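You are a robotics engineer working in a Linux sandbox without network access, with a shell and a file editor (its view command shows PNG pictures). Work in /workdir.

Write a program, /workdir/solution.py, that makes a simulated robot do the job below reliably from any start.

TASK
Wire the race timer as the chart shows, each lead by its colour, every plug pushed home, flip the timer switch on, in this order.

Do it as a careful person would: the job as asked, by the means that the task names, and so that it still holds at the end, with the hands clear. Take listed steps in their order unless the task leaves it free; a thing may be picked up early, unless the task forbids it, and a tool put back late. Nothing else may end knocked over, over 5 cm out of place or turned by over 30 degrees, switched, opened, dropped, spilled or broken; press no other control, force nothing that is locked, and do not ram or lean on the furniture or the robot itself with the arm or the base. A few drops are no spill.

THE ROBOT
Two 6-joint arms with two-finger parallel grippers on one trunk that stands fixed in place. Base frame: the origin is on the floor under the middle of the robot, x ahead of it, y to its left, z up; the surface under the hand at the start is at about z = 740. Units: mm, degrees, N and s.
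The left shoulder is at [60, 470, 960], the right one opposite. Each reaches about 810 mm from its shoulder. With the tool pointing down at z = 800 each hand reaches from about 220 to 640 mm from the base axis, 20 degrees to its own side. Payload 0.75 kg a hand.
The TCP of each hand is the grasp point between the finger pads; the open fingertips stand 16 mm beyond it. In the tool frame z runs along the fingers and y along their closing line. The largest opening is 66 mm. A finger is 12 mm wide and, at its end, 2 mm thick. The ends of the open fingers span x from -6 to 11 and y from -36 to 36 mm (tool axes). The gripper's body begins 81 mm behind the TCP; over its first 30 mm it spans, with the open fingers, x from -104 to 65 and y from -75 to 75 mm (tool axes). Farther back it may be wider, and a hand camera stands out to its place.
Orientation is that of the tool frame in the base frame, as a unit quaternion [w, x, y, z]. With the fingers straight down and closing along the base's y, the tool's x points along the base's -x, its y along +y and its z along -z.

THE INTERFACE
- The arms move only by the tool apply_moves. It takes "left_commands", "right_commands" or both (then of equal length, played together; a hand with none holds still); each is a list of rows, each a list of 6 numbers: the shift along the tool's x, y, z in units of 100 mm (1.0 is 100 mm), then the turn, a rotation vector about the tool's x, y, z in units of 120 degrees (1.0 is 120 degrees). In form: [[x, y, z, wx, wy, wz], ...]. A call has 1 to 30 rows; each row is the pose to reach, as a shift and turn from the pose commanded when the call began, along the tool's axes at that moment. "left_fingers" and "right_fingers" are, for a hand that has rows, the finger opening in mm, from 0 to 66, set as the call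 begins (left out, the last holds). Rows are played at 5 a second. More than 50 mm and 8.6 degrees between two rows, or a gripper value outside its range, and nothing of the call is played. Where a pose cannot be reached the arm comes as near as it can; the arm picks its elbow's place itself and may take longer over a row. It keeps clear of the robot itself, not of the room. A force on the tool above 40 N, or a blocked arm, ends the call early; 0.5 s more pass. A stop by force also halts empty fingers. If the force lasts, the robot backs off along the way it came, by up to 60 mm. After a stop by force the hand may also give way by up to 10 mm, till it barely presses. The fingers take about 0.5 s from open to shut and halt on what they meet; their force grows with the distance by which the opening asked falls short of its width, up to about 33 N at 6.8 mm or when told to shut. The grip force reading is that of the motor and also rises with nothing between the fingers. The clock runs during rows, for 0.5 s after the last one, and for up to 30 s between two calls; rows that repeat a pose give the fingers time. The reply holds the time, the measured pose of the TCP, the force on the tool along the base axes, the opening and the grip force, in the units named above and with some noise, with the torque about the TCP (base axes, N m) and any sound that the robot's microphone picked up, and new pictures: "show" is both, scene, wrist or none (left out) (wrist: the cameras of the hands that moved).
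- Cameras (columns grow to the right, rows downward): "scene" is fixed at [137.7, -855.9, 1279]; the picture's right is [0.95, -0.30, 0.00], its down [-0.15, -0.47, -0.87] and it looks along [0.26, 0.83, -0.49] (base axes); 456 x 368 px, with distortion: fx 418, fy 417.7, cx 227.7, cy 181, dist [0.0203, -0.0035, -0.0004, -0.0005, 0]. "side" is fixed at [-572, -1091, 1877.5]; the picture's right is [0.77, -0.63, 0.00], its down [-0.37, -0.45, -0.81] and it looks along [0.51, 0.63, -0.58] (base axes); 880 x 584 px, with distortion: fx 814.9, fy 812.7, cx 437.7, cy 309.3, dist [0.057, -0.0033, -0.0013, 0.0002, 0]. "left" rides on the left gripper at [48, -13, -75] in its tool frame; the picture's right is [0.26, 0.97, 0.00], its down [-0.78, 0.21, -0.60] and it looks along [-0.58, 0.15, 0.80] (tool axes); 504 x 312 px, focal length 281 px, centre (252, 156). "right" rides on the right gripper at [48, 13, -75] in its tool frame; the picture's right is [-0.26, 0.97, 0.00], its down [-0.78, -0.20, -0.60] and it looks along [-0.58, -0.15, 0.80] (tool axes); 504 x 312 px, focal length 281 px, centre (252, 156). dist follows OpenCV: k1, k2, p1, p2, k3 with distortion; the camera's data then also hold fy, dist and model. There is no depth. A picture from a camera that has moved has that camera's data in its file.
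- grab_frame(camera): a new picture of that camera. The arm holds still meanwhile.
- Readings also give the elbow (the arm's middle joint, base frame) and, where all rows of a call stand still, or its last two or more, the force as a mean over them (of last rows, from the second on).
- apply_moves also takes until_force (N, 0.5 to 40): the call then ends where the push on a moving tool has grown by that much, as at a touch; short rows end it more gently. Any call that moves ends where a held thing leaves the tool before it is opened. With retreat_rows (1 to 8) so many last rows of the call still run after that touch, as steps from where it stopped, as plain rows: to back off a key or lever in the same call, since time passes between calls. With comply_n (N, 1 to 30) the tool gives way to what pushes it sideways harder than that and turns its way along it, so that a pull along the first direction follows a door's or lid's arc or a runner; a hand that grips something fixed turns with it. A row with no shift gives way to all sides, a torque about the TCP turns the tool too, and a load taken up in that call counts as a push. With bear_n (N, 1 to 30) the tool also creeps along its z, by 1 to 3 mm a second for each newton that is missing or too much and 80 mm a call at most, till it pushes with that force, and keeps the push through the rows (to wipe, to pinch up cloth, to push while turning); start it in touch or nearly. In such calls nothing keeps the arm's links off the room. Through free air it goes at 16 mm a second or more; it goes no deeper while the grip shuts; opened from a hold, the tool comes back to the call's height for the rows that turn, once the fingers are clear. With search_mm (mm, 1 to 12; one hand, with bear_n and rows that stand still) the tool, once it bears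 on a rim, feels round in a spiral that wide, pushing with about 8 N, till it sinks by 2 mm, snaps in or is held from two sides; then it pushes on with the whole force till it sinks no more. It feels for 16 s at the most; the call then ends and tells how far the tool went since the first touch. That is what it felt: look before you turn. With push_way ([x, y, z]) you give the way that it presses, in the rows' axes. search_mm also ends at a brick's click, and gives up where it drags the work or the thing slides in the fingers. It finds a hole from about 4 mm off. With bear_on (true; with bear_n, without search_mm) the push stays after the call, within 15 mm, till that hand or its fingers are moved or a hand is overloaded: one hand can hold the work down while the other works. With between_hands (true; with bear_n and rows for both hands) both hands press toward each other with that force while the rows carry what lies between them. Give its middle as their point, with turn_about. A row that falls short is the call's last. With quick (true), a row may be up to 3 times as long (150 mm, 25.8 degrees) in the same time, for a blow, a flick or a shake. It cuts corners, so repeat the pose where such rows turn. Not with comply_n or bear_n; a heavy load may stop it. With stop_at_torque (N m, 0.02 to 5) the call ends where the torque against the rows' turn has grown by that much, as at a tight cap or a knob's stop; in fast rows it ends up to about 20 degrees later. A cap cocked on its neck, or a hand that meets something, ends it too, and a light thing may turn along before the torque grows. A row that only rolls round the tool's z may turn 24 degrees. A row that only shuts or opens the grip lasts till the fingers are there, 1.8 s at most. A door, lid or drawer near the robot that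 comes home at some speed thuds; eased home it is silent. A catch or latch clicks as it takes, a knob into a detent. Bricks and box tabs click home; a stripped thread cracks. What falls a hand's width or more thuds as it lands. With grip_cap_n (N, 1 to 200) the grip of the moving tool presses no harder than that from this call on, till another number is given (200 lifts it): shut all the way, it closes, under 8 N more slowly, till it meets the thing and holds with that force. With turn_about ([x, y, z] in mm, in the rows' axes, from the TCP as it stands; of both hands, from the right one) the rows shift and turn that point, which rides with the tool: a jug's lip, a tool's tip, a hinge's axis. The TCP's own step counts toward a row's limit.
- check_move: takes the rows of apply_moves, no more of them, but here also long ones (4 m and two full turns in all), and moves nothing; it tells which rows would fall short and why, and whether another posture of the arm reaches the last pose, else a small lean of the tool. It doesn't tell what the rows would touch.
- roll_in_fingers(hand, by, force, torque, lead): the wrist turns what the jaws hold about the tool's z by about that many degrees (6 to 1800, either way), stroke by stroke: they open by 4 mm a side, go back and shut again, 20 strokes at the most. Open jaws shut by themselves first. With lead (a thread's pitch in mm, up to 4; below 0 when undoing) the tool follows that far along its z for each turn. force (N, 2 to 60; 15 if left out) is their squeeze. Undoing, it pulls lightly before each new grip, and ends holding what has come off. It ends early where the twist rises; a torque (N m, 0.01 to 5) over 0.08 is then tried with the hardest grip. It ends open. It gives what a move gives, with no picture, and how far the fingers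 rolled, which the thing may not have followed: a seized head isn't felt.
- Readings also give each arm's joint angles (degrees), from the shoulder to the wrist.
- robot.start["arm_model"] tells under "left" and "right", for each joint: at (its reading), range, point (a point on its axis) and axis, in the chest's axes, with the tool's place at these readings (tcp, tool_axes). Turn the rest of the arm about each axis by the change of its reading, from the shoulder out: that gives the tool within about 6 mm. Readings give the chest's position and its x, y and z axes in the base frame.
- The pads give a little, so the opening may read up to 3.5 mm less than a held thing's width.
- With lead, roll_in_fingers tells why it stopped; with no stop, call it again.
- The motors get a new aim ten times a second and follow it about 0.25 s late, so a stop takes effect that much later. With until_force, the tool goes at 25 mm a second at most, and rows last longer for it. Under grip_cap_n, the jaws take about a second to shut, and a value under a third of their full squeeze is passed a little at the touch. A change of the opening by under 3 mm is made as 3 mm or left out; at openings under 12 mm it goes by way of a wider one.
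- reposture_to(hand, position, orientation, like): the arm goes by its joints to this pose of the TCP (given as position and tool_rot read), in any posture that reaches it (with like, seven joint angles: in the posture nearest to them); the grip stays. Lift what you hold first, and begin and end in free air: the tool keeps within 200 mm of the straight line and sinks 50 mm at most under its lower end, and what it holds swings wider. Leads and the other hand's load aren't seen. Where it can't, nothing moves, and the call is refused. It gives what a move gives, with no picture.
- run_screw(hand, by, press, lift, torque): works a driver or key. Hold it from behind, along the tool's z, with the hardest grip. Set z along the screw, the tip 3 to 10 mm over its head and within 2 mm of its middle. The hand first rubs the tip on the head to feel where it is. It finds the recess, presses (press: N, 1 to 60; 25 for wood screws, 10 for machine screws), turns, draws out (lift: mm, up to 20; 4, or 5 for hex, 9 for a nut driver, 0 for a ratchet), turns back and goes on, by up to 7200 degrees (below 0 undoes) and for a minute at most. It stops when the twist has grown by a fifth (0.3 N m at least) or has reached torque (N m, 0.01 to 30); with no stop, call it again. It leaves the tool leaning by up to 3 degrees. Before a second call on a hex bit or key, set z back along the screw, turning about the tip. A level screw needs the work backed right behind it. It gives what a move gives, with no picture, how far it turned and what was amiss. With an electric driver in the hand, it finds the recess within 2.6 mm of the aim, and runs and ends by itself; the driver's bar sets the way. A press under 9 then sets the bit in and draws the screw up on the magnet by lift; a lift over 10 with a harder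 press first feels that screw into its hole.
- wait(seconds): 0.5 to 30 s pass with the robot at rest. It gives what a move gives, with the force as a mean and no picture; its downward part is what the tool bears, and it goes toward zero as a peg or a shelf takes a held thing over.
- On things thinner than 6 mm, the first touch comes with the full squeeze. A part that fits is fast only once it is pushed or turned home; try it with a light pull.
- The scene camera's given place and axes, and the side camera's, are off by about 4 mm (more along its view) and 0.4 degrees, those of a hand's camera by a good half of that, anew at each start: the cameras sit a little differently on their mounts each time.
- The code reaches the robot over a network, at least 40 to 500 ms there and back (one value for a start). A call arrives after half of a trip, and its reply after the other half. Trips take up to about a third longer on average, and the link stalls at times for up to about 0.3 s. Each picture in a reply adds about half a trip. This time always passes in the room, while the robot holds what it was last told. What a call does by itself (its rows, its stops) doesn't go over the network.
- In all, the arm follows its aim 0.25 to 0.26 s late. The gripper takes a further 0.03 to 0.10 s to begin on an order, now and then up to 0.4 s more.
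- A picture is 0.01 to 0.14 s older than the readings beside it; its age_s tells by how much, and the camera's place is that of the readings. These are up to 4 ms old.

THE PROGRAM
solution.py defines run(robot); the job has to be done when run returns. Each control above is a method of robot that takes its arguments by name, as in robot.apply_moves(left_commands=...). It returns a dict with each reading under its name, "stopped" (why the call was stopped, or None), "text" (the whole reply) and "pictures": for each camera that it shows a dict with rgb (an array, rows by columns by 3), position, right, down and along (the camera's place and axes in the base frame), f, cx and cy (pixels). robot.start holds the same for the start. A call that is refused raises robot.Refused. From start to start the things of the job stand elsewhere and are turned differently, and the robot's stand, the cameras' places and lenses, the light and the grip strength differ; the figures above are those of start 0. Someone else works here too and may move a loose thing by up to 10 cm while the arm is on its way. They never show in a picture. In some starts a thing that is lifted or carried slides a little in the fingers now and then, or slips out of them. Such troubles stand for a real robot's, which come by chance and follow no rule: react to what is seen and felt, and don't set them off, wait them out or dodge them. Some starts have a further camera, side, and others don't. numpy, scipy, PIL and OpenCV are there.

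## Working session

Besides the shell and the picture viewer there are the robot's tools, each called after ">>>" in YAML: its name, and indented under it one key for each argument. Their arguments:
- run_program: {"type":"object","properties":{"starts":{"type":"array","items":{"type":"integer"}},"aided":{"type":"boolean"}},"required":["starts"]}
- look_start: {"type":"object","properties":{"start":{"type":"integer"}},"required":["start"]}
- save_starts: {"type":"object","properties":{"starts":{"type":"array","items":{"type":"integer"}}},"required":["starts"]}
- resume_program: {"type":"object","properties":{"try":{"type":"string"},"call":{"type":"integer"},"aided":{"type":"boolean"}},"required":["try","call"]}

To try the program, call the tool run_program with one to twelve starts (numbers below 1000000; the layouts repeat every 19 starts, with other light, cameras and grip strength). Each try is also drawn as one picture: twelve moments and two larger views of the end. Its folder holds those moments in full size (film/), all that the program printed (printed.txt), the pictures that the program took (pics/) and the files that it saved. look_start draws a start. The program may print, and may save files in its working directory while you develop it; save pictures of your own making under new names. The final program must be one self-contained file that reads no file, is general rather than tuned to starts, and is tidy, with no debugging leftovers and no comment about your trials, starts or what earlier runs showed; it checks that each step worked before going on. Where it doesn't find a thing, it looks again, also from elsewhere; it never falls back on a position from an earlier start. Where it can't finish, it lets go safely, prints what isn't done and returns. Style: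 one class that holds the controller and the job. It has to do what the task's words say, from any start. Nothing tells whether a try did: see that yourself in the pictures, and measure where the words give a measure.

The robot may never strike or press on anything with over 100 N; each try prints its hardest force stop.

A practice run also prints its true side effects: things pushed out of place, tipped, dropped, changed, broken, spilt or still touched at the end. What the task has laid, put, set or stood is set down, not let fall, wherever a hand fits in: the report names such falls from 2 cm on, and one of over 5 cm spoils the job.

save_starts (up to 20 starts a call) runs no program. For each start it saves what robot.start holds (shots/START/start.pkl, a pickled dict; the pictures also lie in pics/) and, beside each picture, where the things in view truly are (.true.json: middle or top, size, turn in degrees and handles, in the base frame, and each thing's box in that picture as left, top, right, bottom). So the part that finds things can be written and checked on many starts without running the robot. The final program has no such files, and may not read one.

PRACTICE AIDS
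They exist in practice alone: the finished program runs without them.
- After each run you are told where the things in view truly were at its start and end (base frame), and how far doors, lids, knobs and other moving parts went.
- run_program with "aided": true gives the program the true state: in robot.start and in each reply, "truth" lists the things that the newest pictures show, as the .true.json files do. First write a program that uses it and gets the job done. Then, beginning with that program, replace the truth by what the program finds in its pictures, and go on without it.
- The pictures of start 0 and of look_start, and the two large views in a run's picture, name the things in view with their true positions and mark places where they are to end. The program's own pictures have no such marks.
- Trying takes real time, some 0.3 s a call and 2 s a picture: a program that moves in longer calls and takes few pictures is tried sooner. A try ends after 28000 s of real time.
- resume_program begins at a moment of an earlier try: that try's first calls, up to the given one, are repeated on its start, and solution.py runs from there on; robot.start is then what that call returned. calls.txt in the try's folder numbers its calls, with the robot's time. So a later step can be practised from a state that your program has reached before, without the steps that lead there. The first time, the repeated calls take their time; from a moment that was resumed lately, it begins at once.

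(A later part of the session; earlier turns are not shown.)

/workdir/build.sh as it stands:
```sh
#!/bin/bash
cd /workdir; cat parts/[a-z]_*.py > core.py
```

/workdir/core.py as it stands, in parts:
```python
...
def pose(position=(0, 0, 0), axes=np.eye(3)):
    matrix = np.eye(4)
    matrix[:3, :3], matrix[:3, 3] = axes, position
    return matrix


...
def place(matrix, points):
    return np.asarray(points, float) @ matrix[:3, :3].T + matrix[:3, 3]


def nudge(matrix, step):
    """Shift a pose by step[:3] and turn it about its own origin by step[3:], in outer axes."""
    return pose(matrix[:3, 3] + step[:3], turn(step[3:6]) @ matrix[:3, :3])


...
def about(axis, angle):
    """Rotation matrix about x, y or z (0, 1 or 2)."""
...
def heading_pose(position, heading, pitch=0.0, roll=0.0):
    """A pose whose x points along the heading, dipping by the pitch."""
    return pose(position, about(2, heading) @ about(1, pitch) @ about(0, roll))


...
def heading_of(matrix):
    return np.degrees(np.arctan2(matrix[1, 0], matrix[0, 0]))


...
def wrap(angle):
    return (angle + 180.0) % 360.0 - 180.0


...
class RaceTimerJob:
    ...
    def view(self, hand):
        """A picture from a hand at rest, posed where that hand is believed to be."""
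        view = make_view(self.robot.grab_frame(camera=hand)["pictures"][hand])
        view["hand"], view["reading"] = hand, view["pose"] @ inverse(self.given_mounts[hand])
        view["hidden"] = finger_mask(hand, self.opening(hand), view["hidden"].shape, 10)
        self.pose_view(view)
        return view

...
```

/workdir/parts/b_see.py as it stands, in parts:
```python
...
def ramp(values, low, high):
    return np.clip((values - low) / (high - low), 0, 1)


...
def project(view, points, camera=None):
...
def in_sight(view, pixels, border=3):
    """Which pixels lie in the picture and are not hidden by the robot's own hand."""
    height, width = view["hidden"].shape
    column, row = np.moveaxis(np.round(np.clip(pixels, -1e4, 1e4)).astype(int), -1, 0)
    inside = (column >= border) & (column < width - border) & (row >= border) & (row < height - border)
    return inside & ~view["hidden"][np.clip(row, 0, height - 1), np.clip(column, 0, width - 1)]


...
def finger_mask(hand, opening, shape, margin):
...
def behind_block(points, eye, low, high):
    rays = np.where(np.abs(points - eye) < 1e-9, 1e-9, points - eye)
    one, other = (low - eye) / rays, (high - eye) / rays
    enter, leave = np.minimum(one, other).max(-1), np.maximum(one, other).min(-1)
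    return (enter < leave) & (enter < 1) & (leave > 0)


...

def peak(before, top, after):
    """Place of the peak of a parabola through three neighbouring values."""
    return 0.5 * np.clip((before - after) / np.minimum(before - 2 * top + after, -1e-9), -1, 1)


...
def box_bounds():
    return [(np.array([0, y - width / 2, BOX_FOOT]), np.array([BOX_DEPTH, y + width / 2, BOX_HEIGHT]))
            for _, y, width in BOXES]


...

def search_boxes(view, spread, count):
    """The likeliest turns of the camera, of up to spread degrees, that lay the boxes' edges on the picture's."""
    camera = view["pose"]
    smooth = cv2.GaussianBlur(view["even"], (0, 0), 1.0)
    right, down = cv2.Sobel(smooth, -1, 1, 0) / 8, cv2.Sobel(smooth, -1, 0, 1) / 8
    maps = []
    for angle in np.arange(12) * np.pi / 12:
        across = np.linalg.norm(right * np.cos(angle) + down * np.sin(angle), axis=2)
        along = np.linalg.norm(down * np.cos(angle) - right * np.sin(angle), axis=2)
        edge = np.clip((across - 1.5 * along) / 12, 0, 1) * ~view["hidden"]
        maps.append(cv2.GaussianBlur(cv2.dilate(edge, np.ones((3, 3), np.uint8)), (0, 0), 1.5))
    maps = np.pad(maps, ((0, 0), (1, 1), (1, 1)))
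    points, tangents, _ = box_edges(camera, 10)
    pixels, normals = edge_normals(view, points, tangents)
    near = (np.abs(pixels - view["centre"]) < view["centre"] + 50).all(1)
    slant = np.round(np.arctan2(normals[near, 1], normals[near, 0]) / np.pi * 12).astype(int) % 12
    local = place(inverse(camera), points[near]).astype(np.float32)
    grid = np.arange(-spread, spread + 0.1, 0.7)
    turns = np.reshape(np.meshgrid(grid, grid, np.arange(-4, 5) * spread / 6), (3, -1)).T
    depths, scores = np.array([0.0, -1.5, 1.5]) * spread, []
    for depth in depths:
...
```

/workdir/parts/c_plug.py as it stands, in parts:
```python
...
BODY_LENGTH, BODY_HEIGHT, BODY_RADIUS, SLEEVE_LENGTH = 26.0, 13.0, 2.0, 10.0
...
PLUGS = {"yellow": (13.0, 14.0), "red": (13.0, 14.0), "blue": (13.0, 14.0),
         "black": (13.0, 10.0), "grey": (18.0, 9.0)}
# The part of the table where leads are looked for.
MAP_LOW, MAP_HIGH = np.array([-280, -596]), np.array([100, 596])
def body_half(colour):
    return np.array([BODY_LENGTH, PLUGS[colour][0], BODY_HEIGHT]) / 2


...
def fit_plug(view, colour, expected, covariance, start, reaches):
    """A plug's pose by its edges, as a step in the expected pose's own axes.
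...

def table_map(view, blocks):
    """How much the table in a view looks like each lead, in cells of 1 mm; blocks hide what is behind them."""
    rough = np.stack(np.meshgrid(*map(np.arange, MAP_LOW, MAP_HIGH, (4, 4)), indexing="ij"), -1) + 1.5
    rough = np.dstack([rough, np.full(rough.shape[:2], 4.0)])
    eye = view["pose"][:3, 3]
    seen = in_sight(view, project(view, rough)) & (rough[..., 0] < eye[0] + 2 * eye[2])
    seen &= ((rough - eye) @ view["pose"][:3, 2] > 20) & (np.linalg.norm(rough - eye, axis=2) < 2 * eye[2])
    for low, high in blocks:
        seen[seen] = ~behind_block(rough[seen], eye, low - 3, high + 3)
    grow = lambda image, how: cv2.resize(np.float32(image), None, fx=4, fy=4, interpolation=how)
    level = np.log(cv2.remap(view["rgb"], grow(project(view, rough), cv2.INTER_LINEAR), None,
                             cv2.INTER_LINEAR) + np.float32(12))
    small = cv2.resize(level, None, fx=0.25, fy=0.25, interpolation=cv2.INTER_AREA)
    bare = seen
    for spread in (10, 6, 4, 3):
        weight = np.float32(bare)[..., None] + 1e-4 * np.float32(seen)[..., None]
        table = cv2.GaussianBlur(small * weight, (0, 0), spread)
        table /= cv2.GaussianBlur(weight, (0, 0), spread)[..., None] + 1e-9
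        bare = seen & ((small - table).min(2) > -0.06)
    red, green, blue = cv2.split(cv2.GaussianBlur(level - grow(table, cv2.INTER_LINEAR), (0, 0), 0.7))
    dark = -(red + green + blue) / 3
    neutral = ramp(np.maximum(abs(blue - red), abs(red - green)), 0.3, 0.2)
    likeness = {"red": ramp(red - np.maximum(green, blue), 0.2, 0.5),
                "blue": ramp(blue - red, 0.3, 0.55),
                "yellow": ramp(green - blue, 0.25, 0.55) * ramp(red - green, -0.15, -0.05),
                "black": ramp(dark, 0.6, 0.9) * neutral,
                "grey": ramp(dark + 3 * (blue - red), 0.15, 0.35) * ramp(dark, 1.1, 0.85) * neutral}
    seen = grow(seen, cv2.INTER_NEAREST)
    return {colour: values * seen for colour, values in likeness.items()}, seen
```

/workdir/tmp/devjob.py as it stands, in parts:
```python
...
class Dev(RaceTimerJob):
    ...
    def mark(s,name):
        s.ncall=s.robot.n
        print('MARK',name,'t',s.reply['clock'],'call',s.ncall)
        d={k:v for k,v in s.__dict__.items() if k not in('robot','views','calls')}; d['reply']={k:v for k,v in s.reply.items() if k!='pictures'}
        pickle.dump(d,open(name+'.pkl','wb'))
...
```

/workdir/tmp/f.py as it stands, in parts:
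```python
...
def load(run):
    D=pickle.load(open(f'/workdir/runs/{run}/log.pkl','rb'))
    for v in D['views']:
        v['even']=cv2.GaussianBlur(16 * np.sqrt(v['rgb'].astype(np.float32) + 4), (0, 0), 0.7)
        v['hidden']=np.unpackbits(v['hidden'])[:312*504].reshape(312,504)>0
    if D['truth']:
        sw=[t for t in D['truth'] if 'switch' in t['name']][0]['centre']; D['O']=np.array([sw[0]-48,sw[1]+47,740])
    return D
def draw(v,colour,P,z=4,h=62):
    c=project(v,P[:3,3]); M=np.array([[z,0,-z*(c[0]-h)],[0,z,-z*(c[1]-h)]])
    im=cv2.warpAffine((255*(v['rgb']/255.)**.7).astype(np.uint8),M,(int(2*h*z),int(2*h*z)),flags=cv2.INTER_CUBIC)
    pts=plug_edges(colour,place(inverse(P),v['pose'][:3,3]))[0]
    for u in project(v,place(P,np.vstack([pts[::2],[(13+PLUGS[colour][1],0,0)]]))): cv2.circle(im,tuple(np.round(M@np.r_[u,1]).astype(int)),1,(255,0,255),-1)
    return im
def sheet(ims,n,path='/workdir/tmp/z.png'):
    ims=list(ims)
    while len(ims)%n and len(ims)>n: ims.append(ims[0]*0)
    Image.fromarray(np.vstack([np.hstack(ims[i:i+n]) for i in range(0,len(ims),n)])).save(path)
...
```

View /workdir/tmp/z.png

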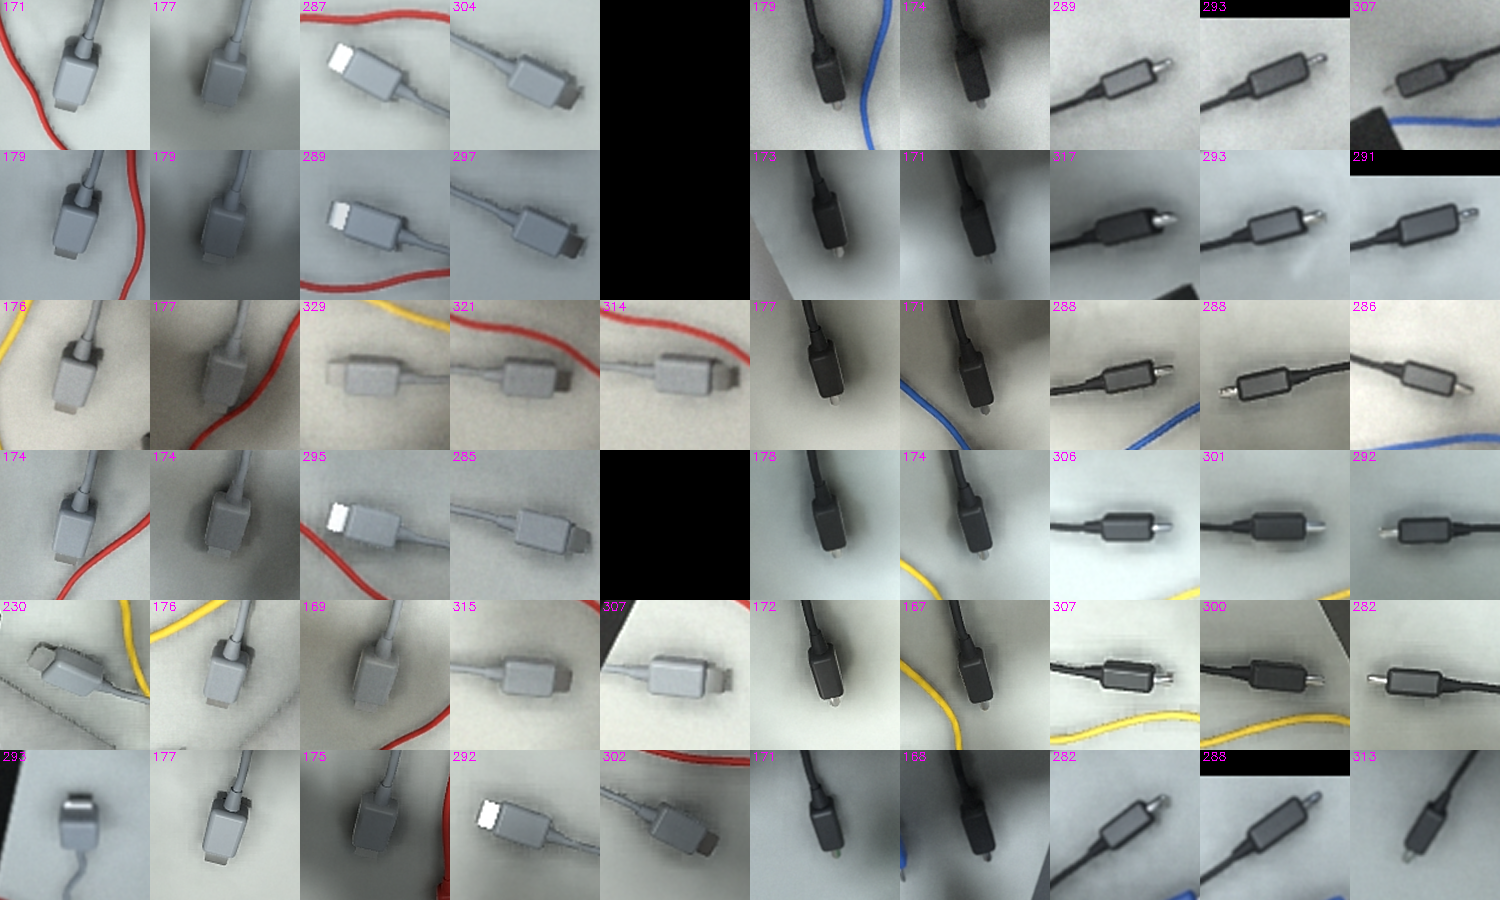

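```bash
cd /workdir; python3 - <<'E'
p='/workdir/parts/b_see.py'; s=open(p).read()
a=s.index('def search_boxes')
s=s[:a]+s[a:].replace('''    smooth = cv2.GaussianBlur(view["even"], (0, 0), 1.0)
    right, down = cv2.Sobel(smooth, -1, 1, 0) / 8, cv2.Sobel(smooth, -1, 0, 1) / 8
    maps = []
    for angle in np.arange(12) * np.pi / 12:
        across = np.linalg.norm(right * np.cos(angle) + down * np.sin(angle), axis=2)
        along = np.linalg.norm(down * np.cos(angle) - right * np.sin(angle), axis=2)
        edge = np.clip((across - 1.5 * along) / 12, 0, 1) * ~view["hidden"]
        maps.append(cv2.GaussianBlur(cv2.dilate(edge, np.ones((3, 3), np.uint8)), (0, 0), 1.5))
    maps = np.pad(maps, ((0, 0), (1, 1), (1, 1)))
''','''    maps = edge_maps(cv2.GaussianBlur(view["even"], (0, 0), 1.0), ~view["hidden"], 0, 12, 1.5)
    maps = np.pad(maps, ((0, 0), (1, 1), (1, 1)))
''')
s=s.replace('''def peak(before''','''def edge_maps(image, seen, faint, clear, blur):
    """How much each pixel lies on an edge, for normals that are 15 degrees apart from the row's direction on."""
    right, down = cv2.Sobel(image, -1, 1, 0) / 8, cv2.Sobel(image, -1, 0, 1) / 8
    total, excess, mixed = [part.sum(2) / 2 for part in (right ** 2 + down ** 2, right ** 2 - down ** 2, 2 * right * down)]
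    maps = []
    for angle in np.arange(12) * np.pi / 6:
        swing = excess * math.cos(angle) + mixed * math.sin(angle)
        edge = ramp(np.sqrt(abs(total + swing)) - 1.5 * np.sqrt(abs(total - swing)), faint, clear) * np.float32(seen)
        maps.append(cv2.GaussianBlur(cv2.dilate(edge, np.ones((3, 3), np.uint8)), (0, 0), blur))
    return np.array(maps)


def peak(before''')
open(p,'w').write(s)
p='/workdir/parts/c_plug.py'; s=open(p).read()
s=s[:s.index('def table_map')]+'''def table_map(view, blocks):
    """The table in a view, in cells of 1 mm; blocks hide what is behind them.

    Gives the place of the first cell, which cells are seen, how much each looks like each lead,
    and the edges at the height of a plug's middle and top. Gives None if no table is seen.
    """
    cells = np.stack(np.meshgrid(*map(np.arange, MAP_LOW, MAP_HIGH, (4, 4)), [0.0], indexing="ij"), -1)[:, :, 0]
    cells, eye = cells + (1.5, 1.5, BODY_HEIGHT / 2), view["pose"][:3, 3]
    seen = in_sight(view, project(view, cells)) & ((cells - eye) @ view["pose"][:3, 2] > 20)
    seen &= np.linalg.norm(cells - eye, axis=2) < min(2 * eye[2], 450)
    for low, high in blocks:
        seen[seen] = ~behind_block(cells[seen], eye, low - 3, high + 3)
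    if seen.sum() < 50:
        return None
    window = ndimage.find_objects(np.uint8(seen))[0]
    cells, seen = cells[window], seen[window]

    def grow(image, how=cv2.INTER_LINEAR):
        return cv2.resize(np.float32(image), None, fx=4, fy=4, interpolation=how)

    picture = cv2.GaussianBlur(np.log(view["rgb"] + np.float32(12)), (0, 0), 130 / eye[2])
    levels = [cv2.remap(picture, grow(project(view, cells + (0, 0, rise))), None, cv2.INTER_LINEAR)
              for rise in (0, BODY_HEIGHT / 2 - 0.6)]
    small, bare = cv2.resize(levels[0], None, fx=0.25, fy=0.25, interpolation=cv2.INTER_AREA), seen
    for spread in (10, 6, 4, 3):
        weight = np.float32(bare + 1e-4 * seen)
        table = cv2.GaussianBlur(small * weight[..., None], (0, 0), spread)
        table /= cv2.GaussianBlur(weight, (0, 0), spread)[..., None] + 1e-9
        bare = seen & ((small - table).min(2) > -0.06)
    red, green, blue = cv2.split(levels[0] - grow(table))
    dark = -(red + green + blue) / 3
    neutral = ramp(np.maximum(abs(blue - red), abs(red - green)), 0.3, 0.2)
    likeness = {"red": ramp(red - np.maximum(green, blue), 0.2, 0.5),
                "blue": ramp(blue - red, 0.3, 0.55),
                "yellow": ramp(green - blue, 0.25, 0.55) * ramp(red - green, -0.15, -0.05),
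                "black": ramp(dark, 0.45, 0.8) * neutral,
                "grey": ramp(dark + 3 * (blue - red), 0.1, 0.3) * ramp(dark, 1.1, 0.85) * neutral}
    seen = grow(seen, cv2.INTER_NEAREST)
    return {"corner": cells[0, 0, :2] - 1.5, "seen": seen,
            "likeness": {colour: values * seen for colour, values in likeness.items()},
            "edges": np.vstack([edge_maps(level, seen, 0.01, 0.05, 0.8) for level in levels])}


def plug_pattern(colour):
    """Marks of a plug seen from above, as rows of x, y, weight, and the map that shows the mark.

    Maps 0 and 12 show edges along the plug at the height of its middle and top, 18 those across it, 24 its colour.
    """
    length, width = body_half(colour)[:2] - 0.6
    groups = ((0.30, 12, np.linspace(-10, 10, 6), (-width, width)),
              (0.20, 18, (-length, length), np.linspace(2.5 - width, width - 2.5, 4)),
              (0.12, 0, (-16, -19, -22), (-3.2, 3.2)), (0.12, 0, (-26, -29, -32, -35), (-2.2, 2.2)),
              (0.13, 24, (-9, -3, 3, 9), (2 - width, width - 2)), (0.13, 24, (-17, -21, -25, -29, -33), (0,)),
              (-0.12, 24, (30, 34, 38), (0,)), (-0.12, 24, (-30, -24, 19), (-11, 11)))
    return np.array([(x, y, weight / len(xs) / len(ys), kind) for weight, kind, xs, ys in groups for x in xs for y in ys])


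def spot_plugs(table, colour, count):
    """The poses on the table's map that look most like a plug, each with its score."""
    likeness = table["likeness"][colour]
    cells = 2 * np.argwhere(cv2.blur(likeness, (13, 13))[::2, ::2] > 0.45)
    maps = np.pad(np.vstack([table["edges"], likeness[None]]), ((0, 0), (40, 40), (40, 40)))
    pattern, headings, scores = plug_pattern(colour), np.arange(0, 360, 7.5), []
    for heading in headings:
        rows, columns = 40 + np.round(about(2, heading)[:2, :2] @ pattern[:, :2].T).astype(int)
        kinds = pattern[:, 3].astype(int)
        kinds = np.where(kinds < 24, kinds // 12 * 12 + (kinds - round(heading / 15)) % 12, 24)
        scores.append(maps[kinds, cells[:, :1] + rows, cells[:, 1:] + columns] @ pattern[:, 2])
    headings, scores, spots = headings[np.argmax(scores, 0)], np.max(scores, 0, initial=0), []
    while len(spots) < count and scores.max(initial=0) > 0.3:
        best = scores.argmax()
        spots.append((heading_pose(np.r_[table["corner"] + cells[best], BODY_HEIGHT / 2], headings[best]), scores[best]))
        scores[np.linalg.norm(cells - cells[best], axis=1) < 20] = 0
    return spots
'''
open(p,'w').write(s)
E
./build.sh; cd tmp; export OMP_NUM_THREADS=1 OPENBLAS_NUM_THREADS=1; cat > t2.py <<'E'
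from f import *
import glob
rows=[]; T=0;N=0
for run in sorted(glob.glob('../runs/01[45]_*')):
    if 'start21' in run: continue
    D=load(run[8:]); V=D['views']
    for i,v in enumerate(V):
        if i<10: continue
        v['hidden']=finger_mask(v['hand'],66,(312,504),14)
        t0=time.time(); tb=table_map(v,box_bounds())
        if tb is None: continue
        for c in PLUGS:
            tr=[heading_pose(np.array(t['centre'])-D['O'],t['yaw']+90)@pose((-2,0,.5)) for t in D['truth'] if t['name']==c+' plug']
            vis=[in_sight(v,project(v,place(P,[(-32,0,0),(14,8,0),(14,-8,0),(-14,8,0),(-14,-8,0)]))).all() and np.linalg.norm(P[:3,3]-v['pose'][:3,3])<min(2*v['pose'][2,3],450)-30 for P in tr]; hit=[0,0]
            for P,sc in spot_plugs(tb,c,3):
                st,g,f,sh=fit_plug(v,c,P,np.diag([3,3,1.5,4,4,8.])**2,np.zeros(6),(4,3,2,2)); Q=P@nudge(np.eye(4),st)
                d=[np.linalg.norm((Q-R)[:2,3]) for R in tr]; k=int(np.argmin(d)); dh=wrap(heading_of(Q)-heading_of(tr[k]))
                kind='ok' if d[k]<16 and abs(dh)<25 else 'rev' if d[k]<16 else 'false'
                if kind=='ok': hit[k]=1
                rows.append((run[8:],i,c,kind,vis[k],sc,f,sh,d[k],dh,Q))
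            for k in (0,1):
                if vis[k] and not hit[k]: rows.append((run[8:],i,c,'miss',1,0,0,0,0,0,tr[k]))
        T+=time.time()-t0;N+=1
print(T/N); pickle.dump(rows,open('rows.pkl','wb'))
for c in PLUGS:
    for kind in ('ok','rev','false','miss'):
        R=[r for r in rows if r[2]==c and r[3]==kind and (kind!='ok' or r[4])]
        if R:
            R.sort(key=lambda r:r[5]*(1 if kind=='ok' else -1))
            print(c,kind,len(R),' '.join('%.2f/%.2f/%.1f'%r[5:8] for r in R[:9]),'med %.2f/%.2f'%(np.median([r[5] for r in R]),np.median([r[6] for r in R])), 'err %.1f %.1f'%(np.mean([r[8] for r in R]),np.std([r[9] for r in R])) if kind=='ok' else '')
E
python3 t2.py
```

```text
0.38813050587972003
yellow ok 31 0.64/0.64/1.0 0.88/0.96/1.0 0.91/0.92/1.0 0.91/0.97/1.0 0.92/0.80/1.0 0.93/0.95/1.0 0.94/0.98/1.0 0.94/0.96/1.0 0.94/0.97/1.0 med 0.96/0.98 err 2.1 2.3
yellow rev 5 0.74/1.00/1.0 0.72/1.00/0.6 0.70/1.00/0.7 0.62/0.58/0.7 0.36/0.50/0.5 med 0.70/1.00 
yellow false 44 0.79/0.69/1.0 0.76/0.49/1.0 0.75/0.55/1.0 0.75/0.42/1.0 0.75/0.74/1.0 0.74/0.76/1.0 0.74/0.49/1.0 0.74/0.67/0.7 0.74/0.44/1.0 med 0.68/0.50 
red ok 28 0.65/0.55/1.0 0.96/0.93/1.0 0.96/1.00/1.0 0.96/0.77/1.0 0.96/0.97/1.0 0.97/1.00/1.0 0.97/1.00/1.0 0.97/0.71/1.0 0.97/0.97/1.0 med 0.98/0.99 err 2.4 2.3
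red rev 9 0.75/1.00/0.9 0.71/0.97/1.0 0.63/1.00/0.6 0.61/0.98/0.7 0.60/0.98/0.7 0.57/1.00/1.0 0.53/0.69/0.7 0.48/0.36/0.5 0.44/0.55/0.5 med 0.60/0.98 
red false 47 0.83/0.64/1.0 0.79/0.60/1.0 0.79/0.44/1.0 0.77/0.47/1.0 0.77/0.67/1.0 0.76/0.64/1.0 0.76/0.81/1.0 0.75/0.66/1.0 0.75/0.63/0.7 med 0.69/0.55 
blue ok 31 0.68/0.58/1.0 0.91/1.00/1.0 0.91/0.85/1.0 0.93/0.96/1.0 0.94/1.00/1.0 0.95/1.00/1.0 0.95/0.95/1.0 0.96/0.95/1.0 0.96/1.00/1.0 med 0.98/0.99 err 3.0 2.5
blue rev 4 0.77/0.95/1.0 0.59/0.98/1.0 0.47/0.94/0.5 0.30/0.74/0.5 med 0.53/0.95 
blue false 41 0.77/0.60/1.0 0.76/0.56/0.8 0.71/0.42/1.0 0.71/0.58/1.0 0.70/0.69/1.0 0.69/0.62/1.0 0.69/0.62/1.0 0.68/0.55/1.0 0.68/0.57/1.0 med 0.64/0.47 
black ok 45 0.61/0.57/1.0 0.62/0.47/1.0 0.64/0.66/1.0 0.68/0.58/1.0 0.69/0.59/1.0 0.70/0.73/1.0 0.71/0.69/1.0 0.75/0.72/1.0 0.79/0.82/1.0 med 0.97/0.93 err 4.4 2.6
black rev 7 0.71/0.47/1.0 0.70/1.00/0.8 0.69/1.00/0.7 0.64/0.98/0.8 0.62/0.56/1.0 0.59/0.42/0.8 0.47/1.00/0.5 med 0.64/0.98 
black false 190 0.85/0.66/1.0 0.85/0.65/1.0 0.84/0.66/1.0 0.83/0.61/1.0 0.81/0.42/1.0 0.81/0.57/1.0 0.81/0.69/1.0 0.81/0.68/1.0 0.80/0.76/1.0 med 0.62/0.61 
grey ok 37 0.78/0.81/1.0 0.82/0.71/1.0 0.82/0.87/1.0 0.85/0.88/1.0 0.87/0.74/1.0 0.88/0.81/1.0 0.88/0.84/1.0 0.88/0.92/1.0 0.88/0.98/1.0 med 0.94/0.92 err 3.1 1.7
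grey rev 5 0.75/0.87/1.0 0.67/0.88/1.0 0.66/0.93/0.7 0.61/0.37/1.0 0.57/0.52/0.8 med 0.66/0.87 
grey false 268 0.87/0.75/1.0 0.87/0.82/1.0 0.86/0.82/1.0 0.85/0.92/1.0 0.85/0.74/1.0 0.85/0.76/1.0 0.85/0.78/1.0 0.84/0.79/1.0 0.84/0.79/1.0 med 0.67/0.53 
grey miss 1 0.00/0.00/0.0 med 0.00/0.00 
```

```bash
cd /workdir; cat >> parts/c_plug.py <<'E'


def find_plugs(view, table):
    """The loose plugs in a view, the clearest first, each with its colour, pose and the crowding round it."""
    found, kept = [], []
    for colour in PLUGS:
        for plug, score in spot_plugs(table, colour, 4):
            step, _, fitting, _ = fit_plug(view, colour, plug, np.diag(LYING_SPREADS ** 2), np.zeros(6), (4, 3, 2, 2))
            plug = plug @ nudge(np.eye(4), step)
            whole = on_map(table, table["seen"], plug, (-28, 0, 14), (-6, 6)).all()
            found.append({"colour": colour, "pose": plug, "quality": (2 * score + fitting) / 3 - 0.15 * (not whole)})
    for plug in sorted(found, key=lambda plug: -plug["quality"]):
        if plug["quality"] > 0.6 and not any(same_plug(plug, other) for other in kept):
            others = np.max([(0.5 if colour == "grey" else 1) * values for colour, values in table["likeness"].items()
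                             if colour != plug["colour"]], 0)
            others = cv2.erode(others, np.ones((3, 3), np.uint8))
            reach = PLUGS[plug["colour"]][0] / 2 + 8
            plug["crowding"] = on_map(table, others, plug["pose"], np.arange(-14, 9), np.arange(-reach, reach)).sum() / 40
            kept.append(plug)
    return kept


def on_map(table, image, plug, xs, ys):
    """A map's values on a grid that is given in a plug's frame; zero off the map."""
    grid = place(plug, np.reshape(np.meshgrid(xs, ys, [0]), (3, -1)).T)[:, :2] - table["corner"]
    return ndimage.map_coordinates(image, grid.T, order=0)


def same_plug(one, other):
    gap = np.linalg.norm((one["pose"] - other["pose"])[:2, 3])
    return gap < (32 if one["colour"] == other["colour"] else 13)
E
python3 - <<'E'
p='/workdir/parts/c_plug.py'; s=open(p).read()
s=s.replace('''# The part of the table''','''# How far a loose plug may be from where it is spotted.
LYING_SPREADS = np.array([3.0, 3.0, 1.5, 4.0, 4.0, 8.0])
# The part of the table''')
s=s.replace('''    seen = grow(seen, cv2.INTER_NEAREST)
''','''    vivid = np.max([likeness["red"], likeness["blue"], likeness["yellow"], ramp(dark, 0.9, 1.1)], 0)
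    likeness["grey"] *= 1 - cv2.dilate(vivid, np.ones((5, 5), np.uint8))
    seen = grow(seen, cv2.INTER_NEAREST)
''')
s=s.replace("scores.max(initial=0) > 0.3","scores.max(initial=0) > 0.6")
open(p,'w').write(s)
E
./build.sh; cd tmp; export OMP_NUM_THREADS=1 OPENBLAS_NUM_THREADS=1; cat > t2.py <<'E'
from f import *
import glob
rows=[]; T=0;N=0; ims=[]
for run in sorted(glob.glob('../runs/01[45]_*')):
    if 'start21' in run: continue
    D=load(run[8:]); V=D['views']
    for i,v in enumerate(V):
        if i<10: continue
        v['hidden']=finger_mask(v['hand'],66,(312,504),14)
        t0=time.time(); tb=table_map(v,box_bounds())
        if tb is None: continue
        F=find_plugs(v,tb)
        for c in PLUGS:
            tr=[heading_pose(np.array(t['centre'])-D['O'],t['yaw']+90)@pose((-2,0,.5)) for t in D['truth'] if t['name']==c+' plug']
            vis=[on_map(tb,tb['seen'],P,(-32,0,18),(-9,9)).all() for P in tr]; hit=[0,0]
            for p in F:
                if p['colour']!=c: continue
                Q=p['pose']; d=[np.linalg.norm((Q-R)[:2,3]) for R in tr]; k=int(np.argmin(d)); dh=wrap(heading_of(Q)-heading_of(tr[k]))
                kind='ok' if d[k]<16 and abs(dh)<25 else 'rev' if d[k]<16 else 'false'
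                if kind=='ok': hit[k]=1
                rows.append((run[8:],i,c,kind,vis[k],p['quality'],p['crowding'],d[k],dh))
                if (kind!='ok' and p['quality']>.76) or (kind=='ok' and vis[k] and p['quality']<.8):
                    im=draw(v,c,Q,2,45); cv2.putText(im,f"{c} {kind} {p['quality']:.2f}",(2,12),0,.45,(0,255,0)); ims.append(im)
            for k in (0,1):
                if vis[k] and not hit[k]: rows.append((run[8:],i,c,'miss',1,0,0,0,0)); im=draw(v,c,tr[k],2,45); cv2.putText(im,f"{c} miss",(2,12),0,.45,(0,255,0)); ims.append(im)
        T+=time.time()-t0;N+=1
print(T/N); sheet(ims[:32],8)
for c in PLUGS:
    for kind in ('ok','rev','false','miss'):
        R=[r for r in rows if r[2]==c and r[3]==kind and (kind!='ok' or r[4])]
        if R:
            R.sort(key=lambda r:r[5]*(1 if kind=='ok' else -1))
            print(c,kind,len(R),' '.join('%.2f'%r[5] for r in R[:9]),'med %.2f'%(np.median([r[5] for r in R])), 'crowd '+' '.join('%.1f'%x for x in sorted(r[6] for r in R)[-10:]) if kind=='ok' else '')
E
python3 t2.py
```

```text
0.3931825249283402
yellow ok 28 0.88 0.91 0.91 0.93 0.94 0.95 0.95 0.95 0.95 med 0.97 crowd 0.7 0.7 0.8 0.8 0.9 0.9 1.0 1.1 1.1 1.2
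yellow rev 3 0.83 0.66 0.65 med 0.66 
yellow false 2 0.76 0.63 med 0.70 
red ok 28 0.89 0.90 0.90 0.94 0.95 0.96 0.96 0.96 0.97 med 0.98 crowd 0.7 0.8 0.9 1.0 1.3 1.5 1.7 1.7 2.1 2.2
red rev 3 0.80 0.68 0.60 med 0.68 
red false 4 0.77 0.74 0.72 0.64 med 0.73 
blue ok 28 0.89 0.94 0.95 0.95 0.96 0.96 0.96 0.96 0.97 med 0.98 crowd 1.0 1.1 1.1 1.6 1.7 1.8 1.8 1.9 2.1 2.9
blue rev 1 0.68 med 0.68 
blue false 1 0.71 med 0.71 
black ok 39 0.66 0.70 0.80 0.84 0.92 0.93 0.94 0.94 0.94 med 0.97 crowd 2.4 2.4 2.5 2.7 2.7 2.8 2.8 2.9 3.0 3.1
black rev 3 0.65 0.64 0.60 med 0.64 
black false 29 0.81 0.78 0.77 0.75 0.74 0.73 0.70 0.70 0.70 med 0.66 
black miss 2 0.00 0.00 med 0.00 
grey ok 35 0.67 0.78 0.78 0.79 0.83 0.84 0.86 0.86 0.86 med 0.92 crowd 0.7 1.0 1.0 1.1 1.1 1.4 1.6 1.9 2.8 3.8
grey rev 3 0.74 0.64 0.60 med 0.64 
grey false 47 0.77 0.77 0.76 0.75 0.75 0.75 0.73 0.73 0.73 med 0.66 
```

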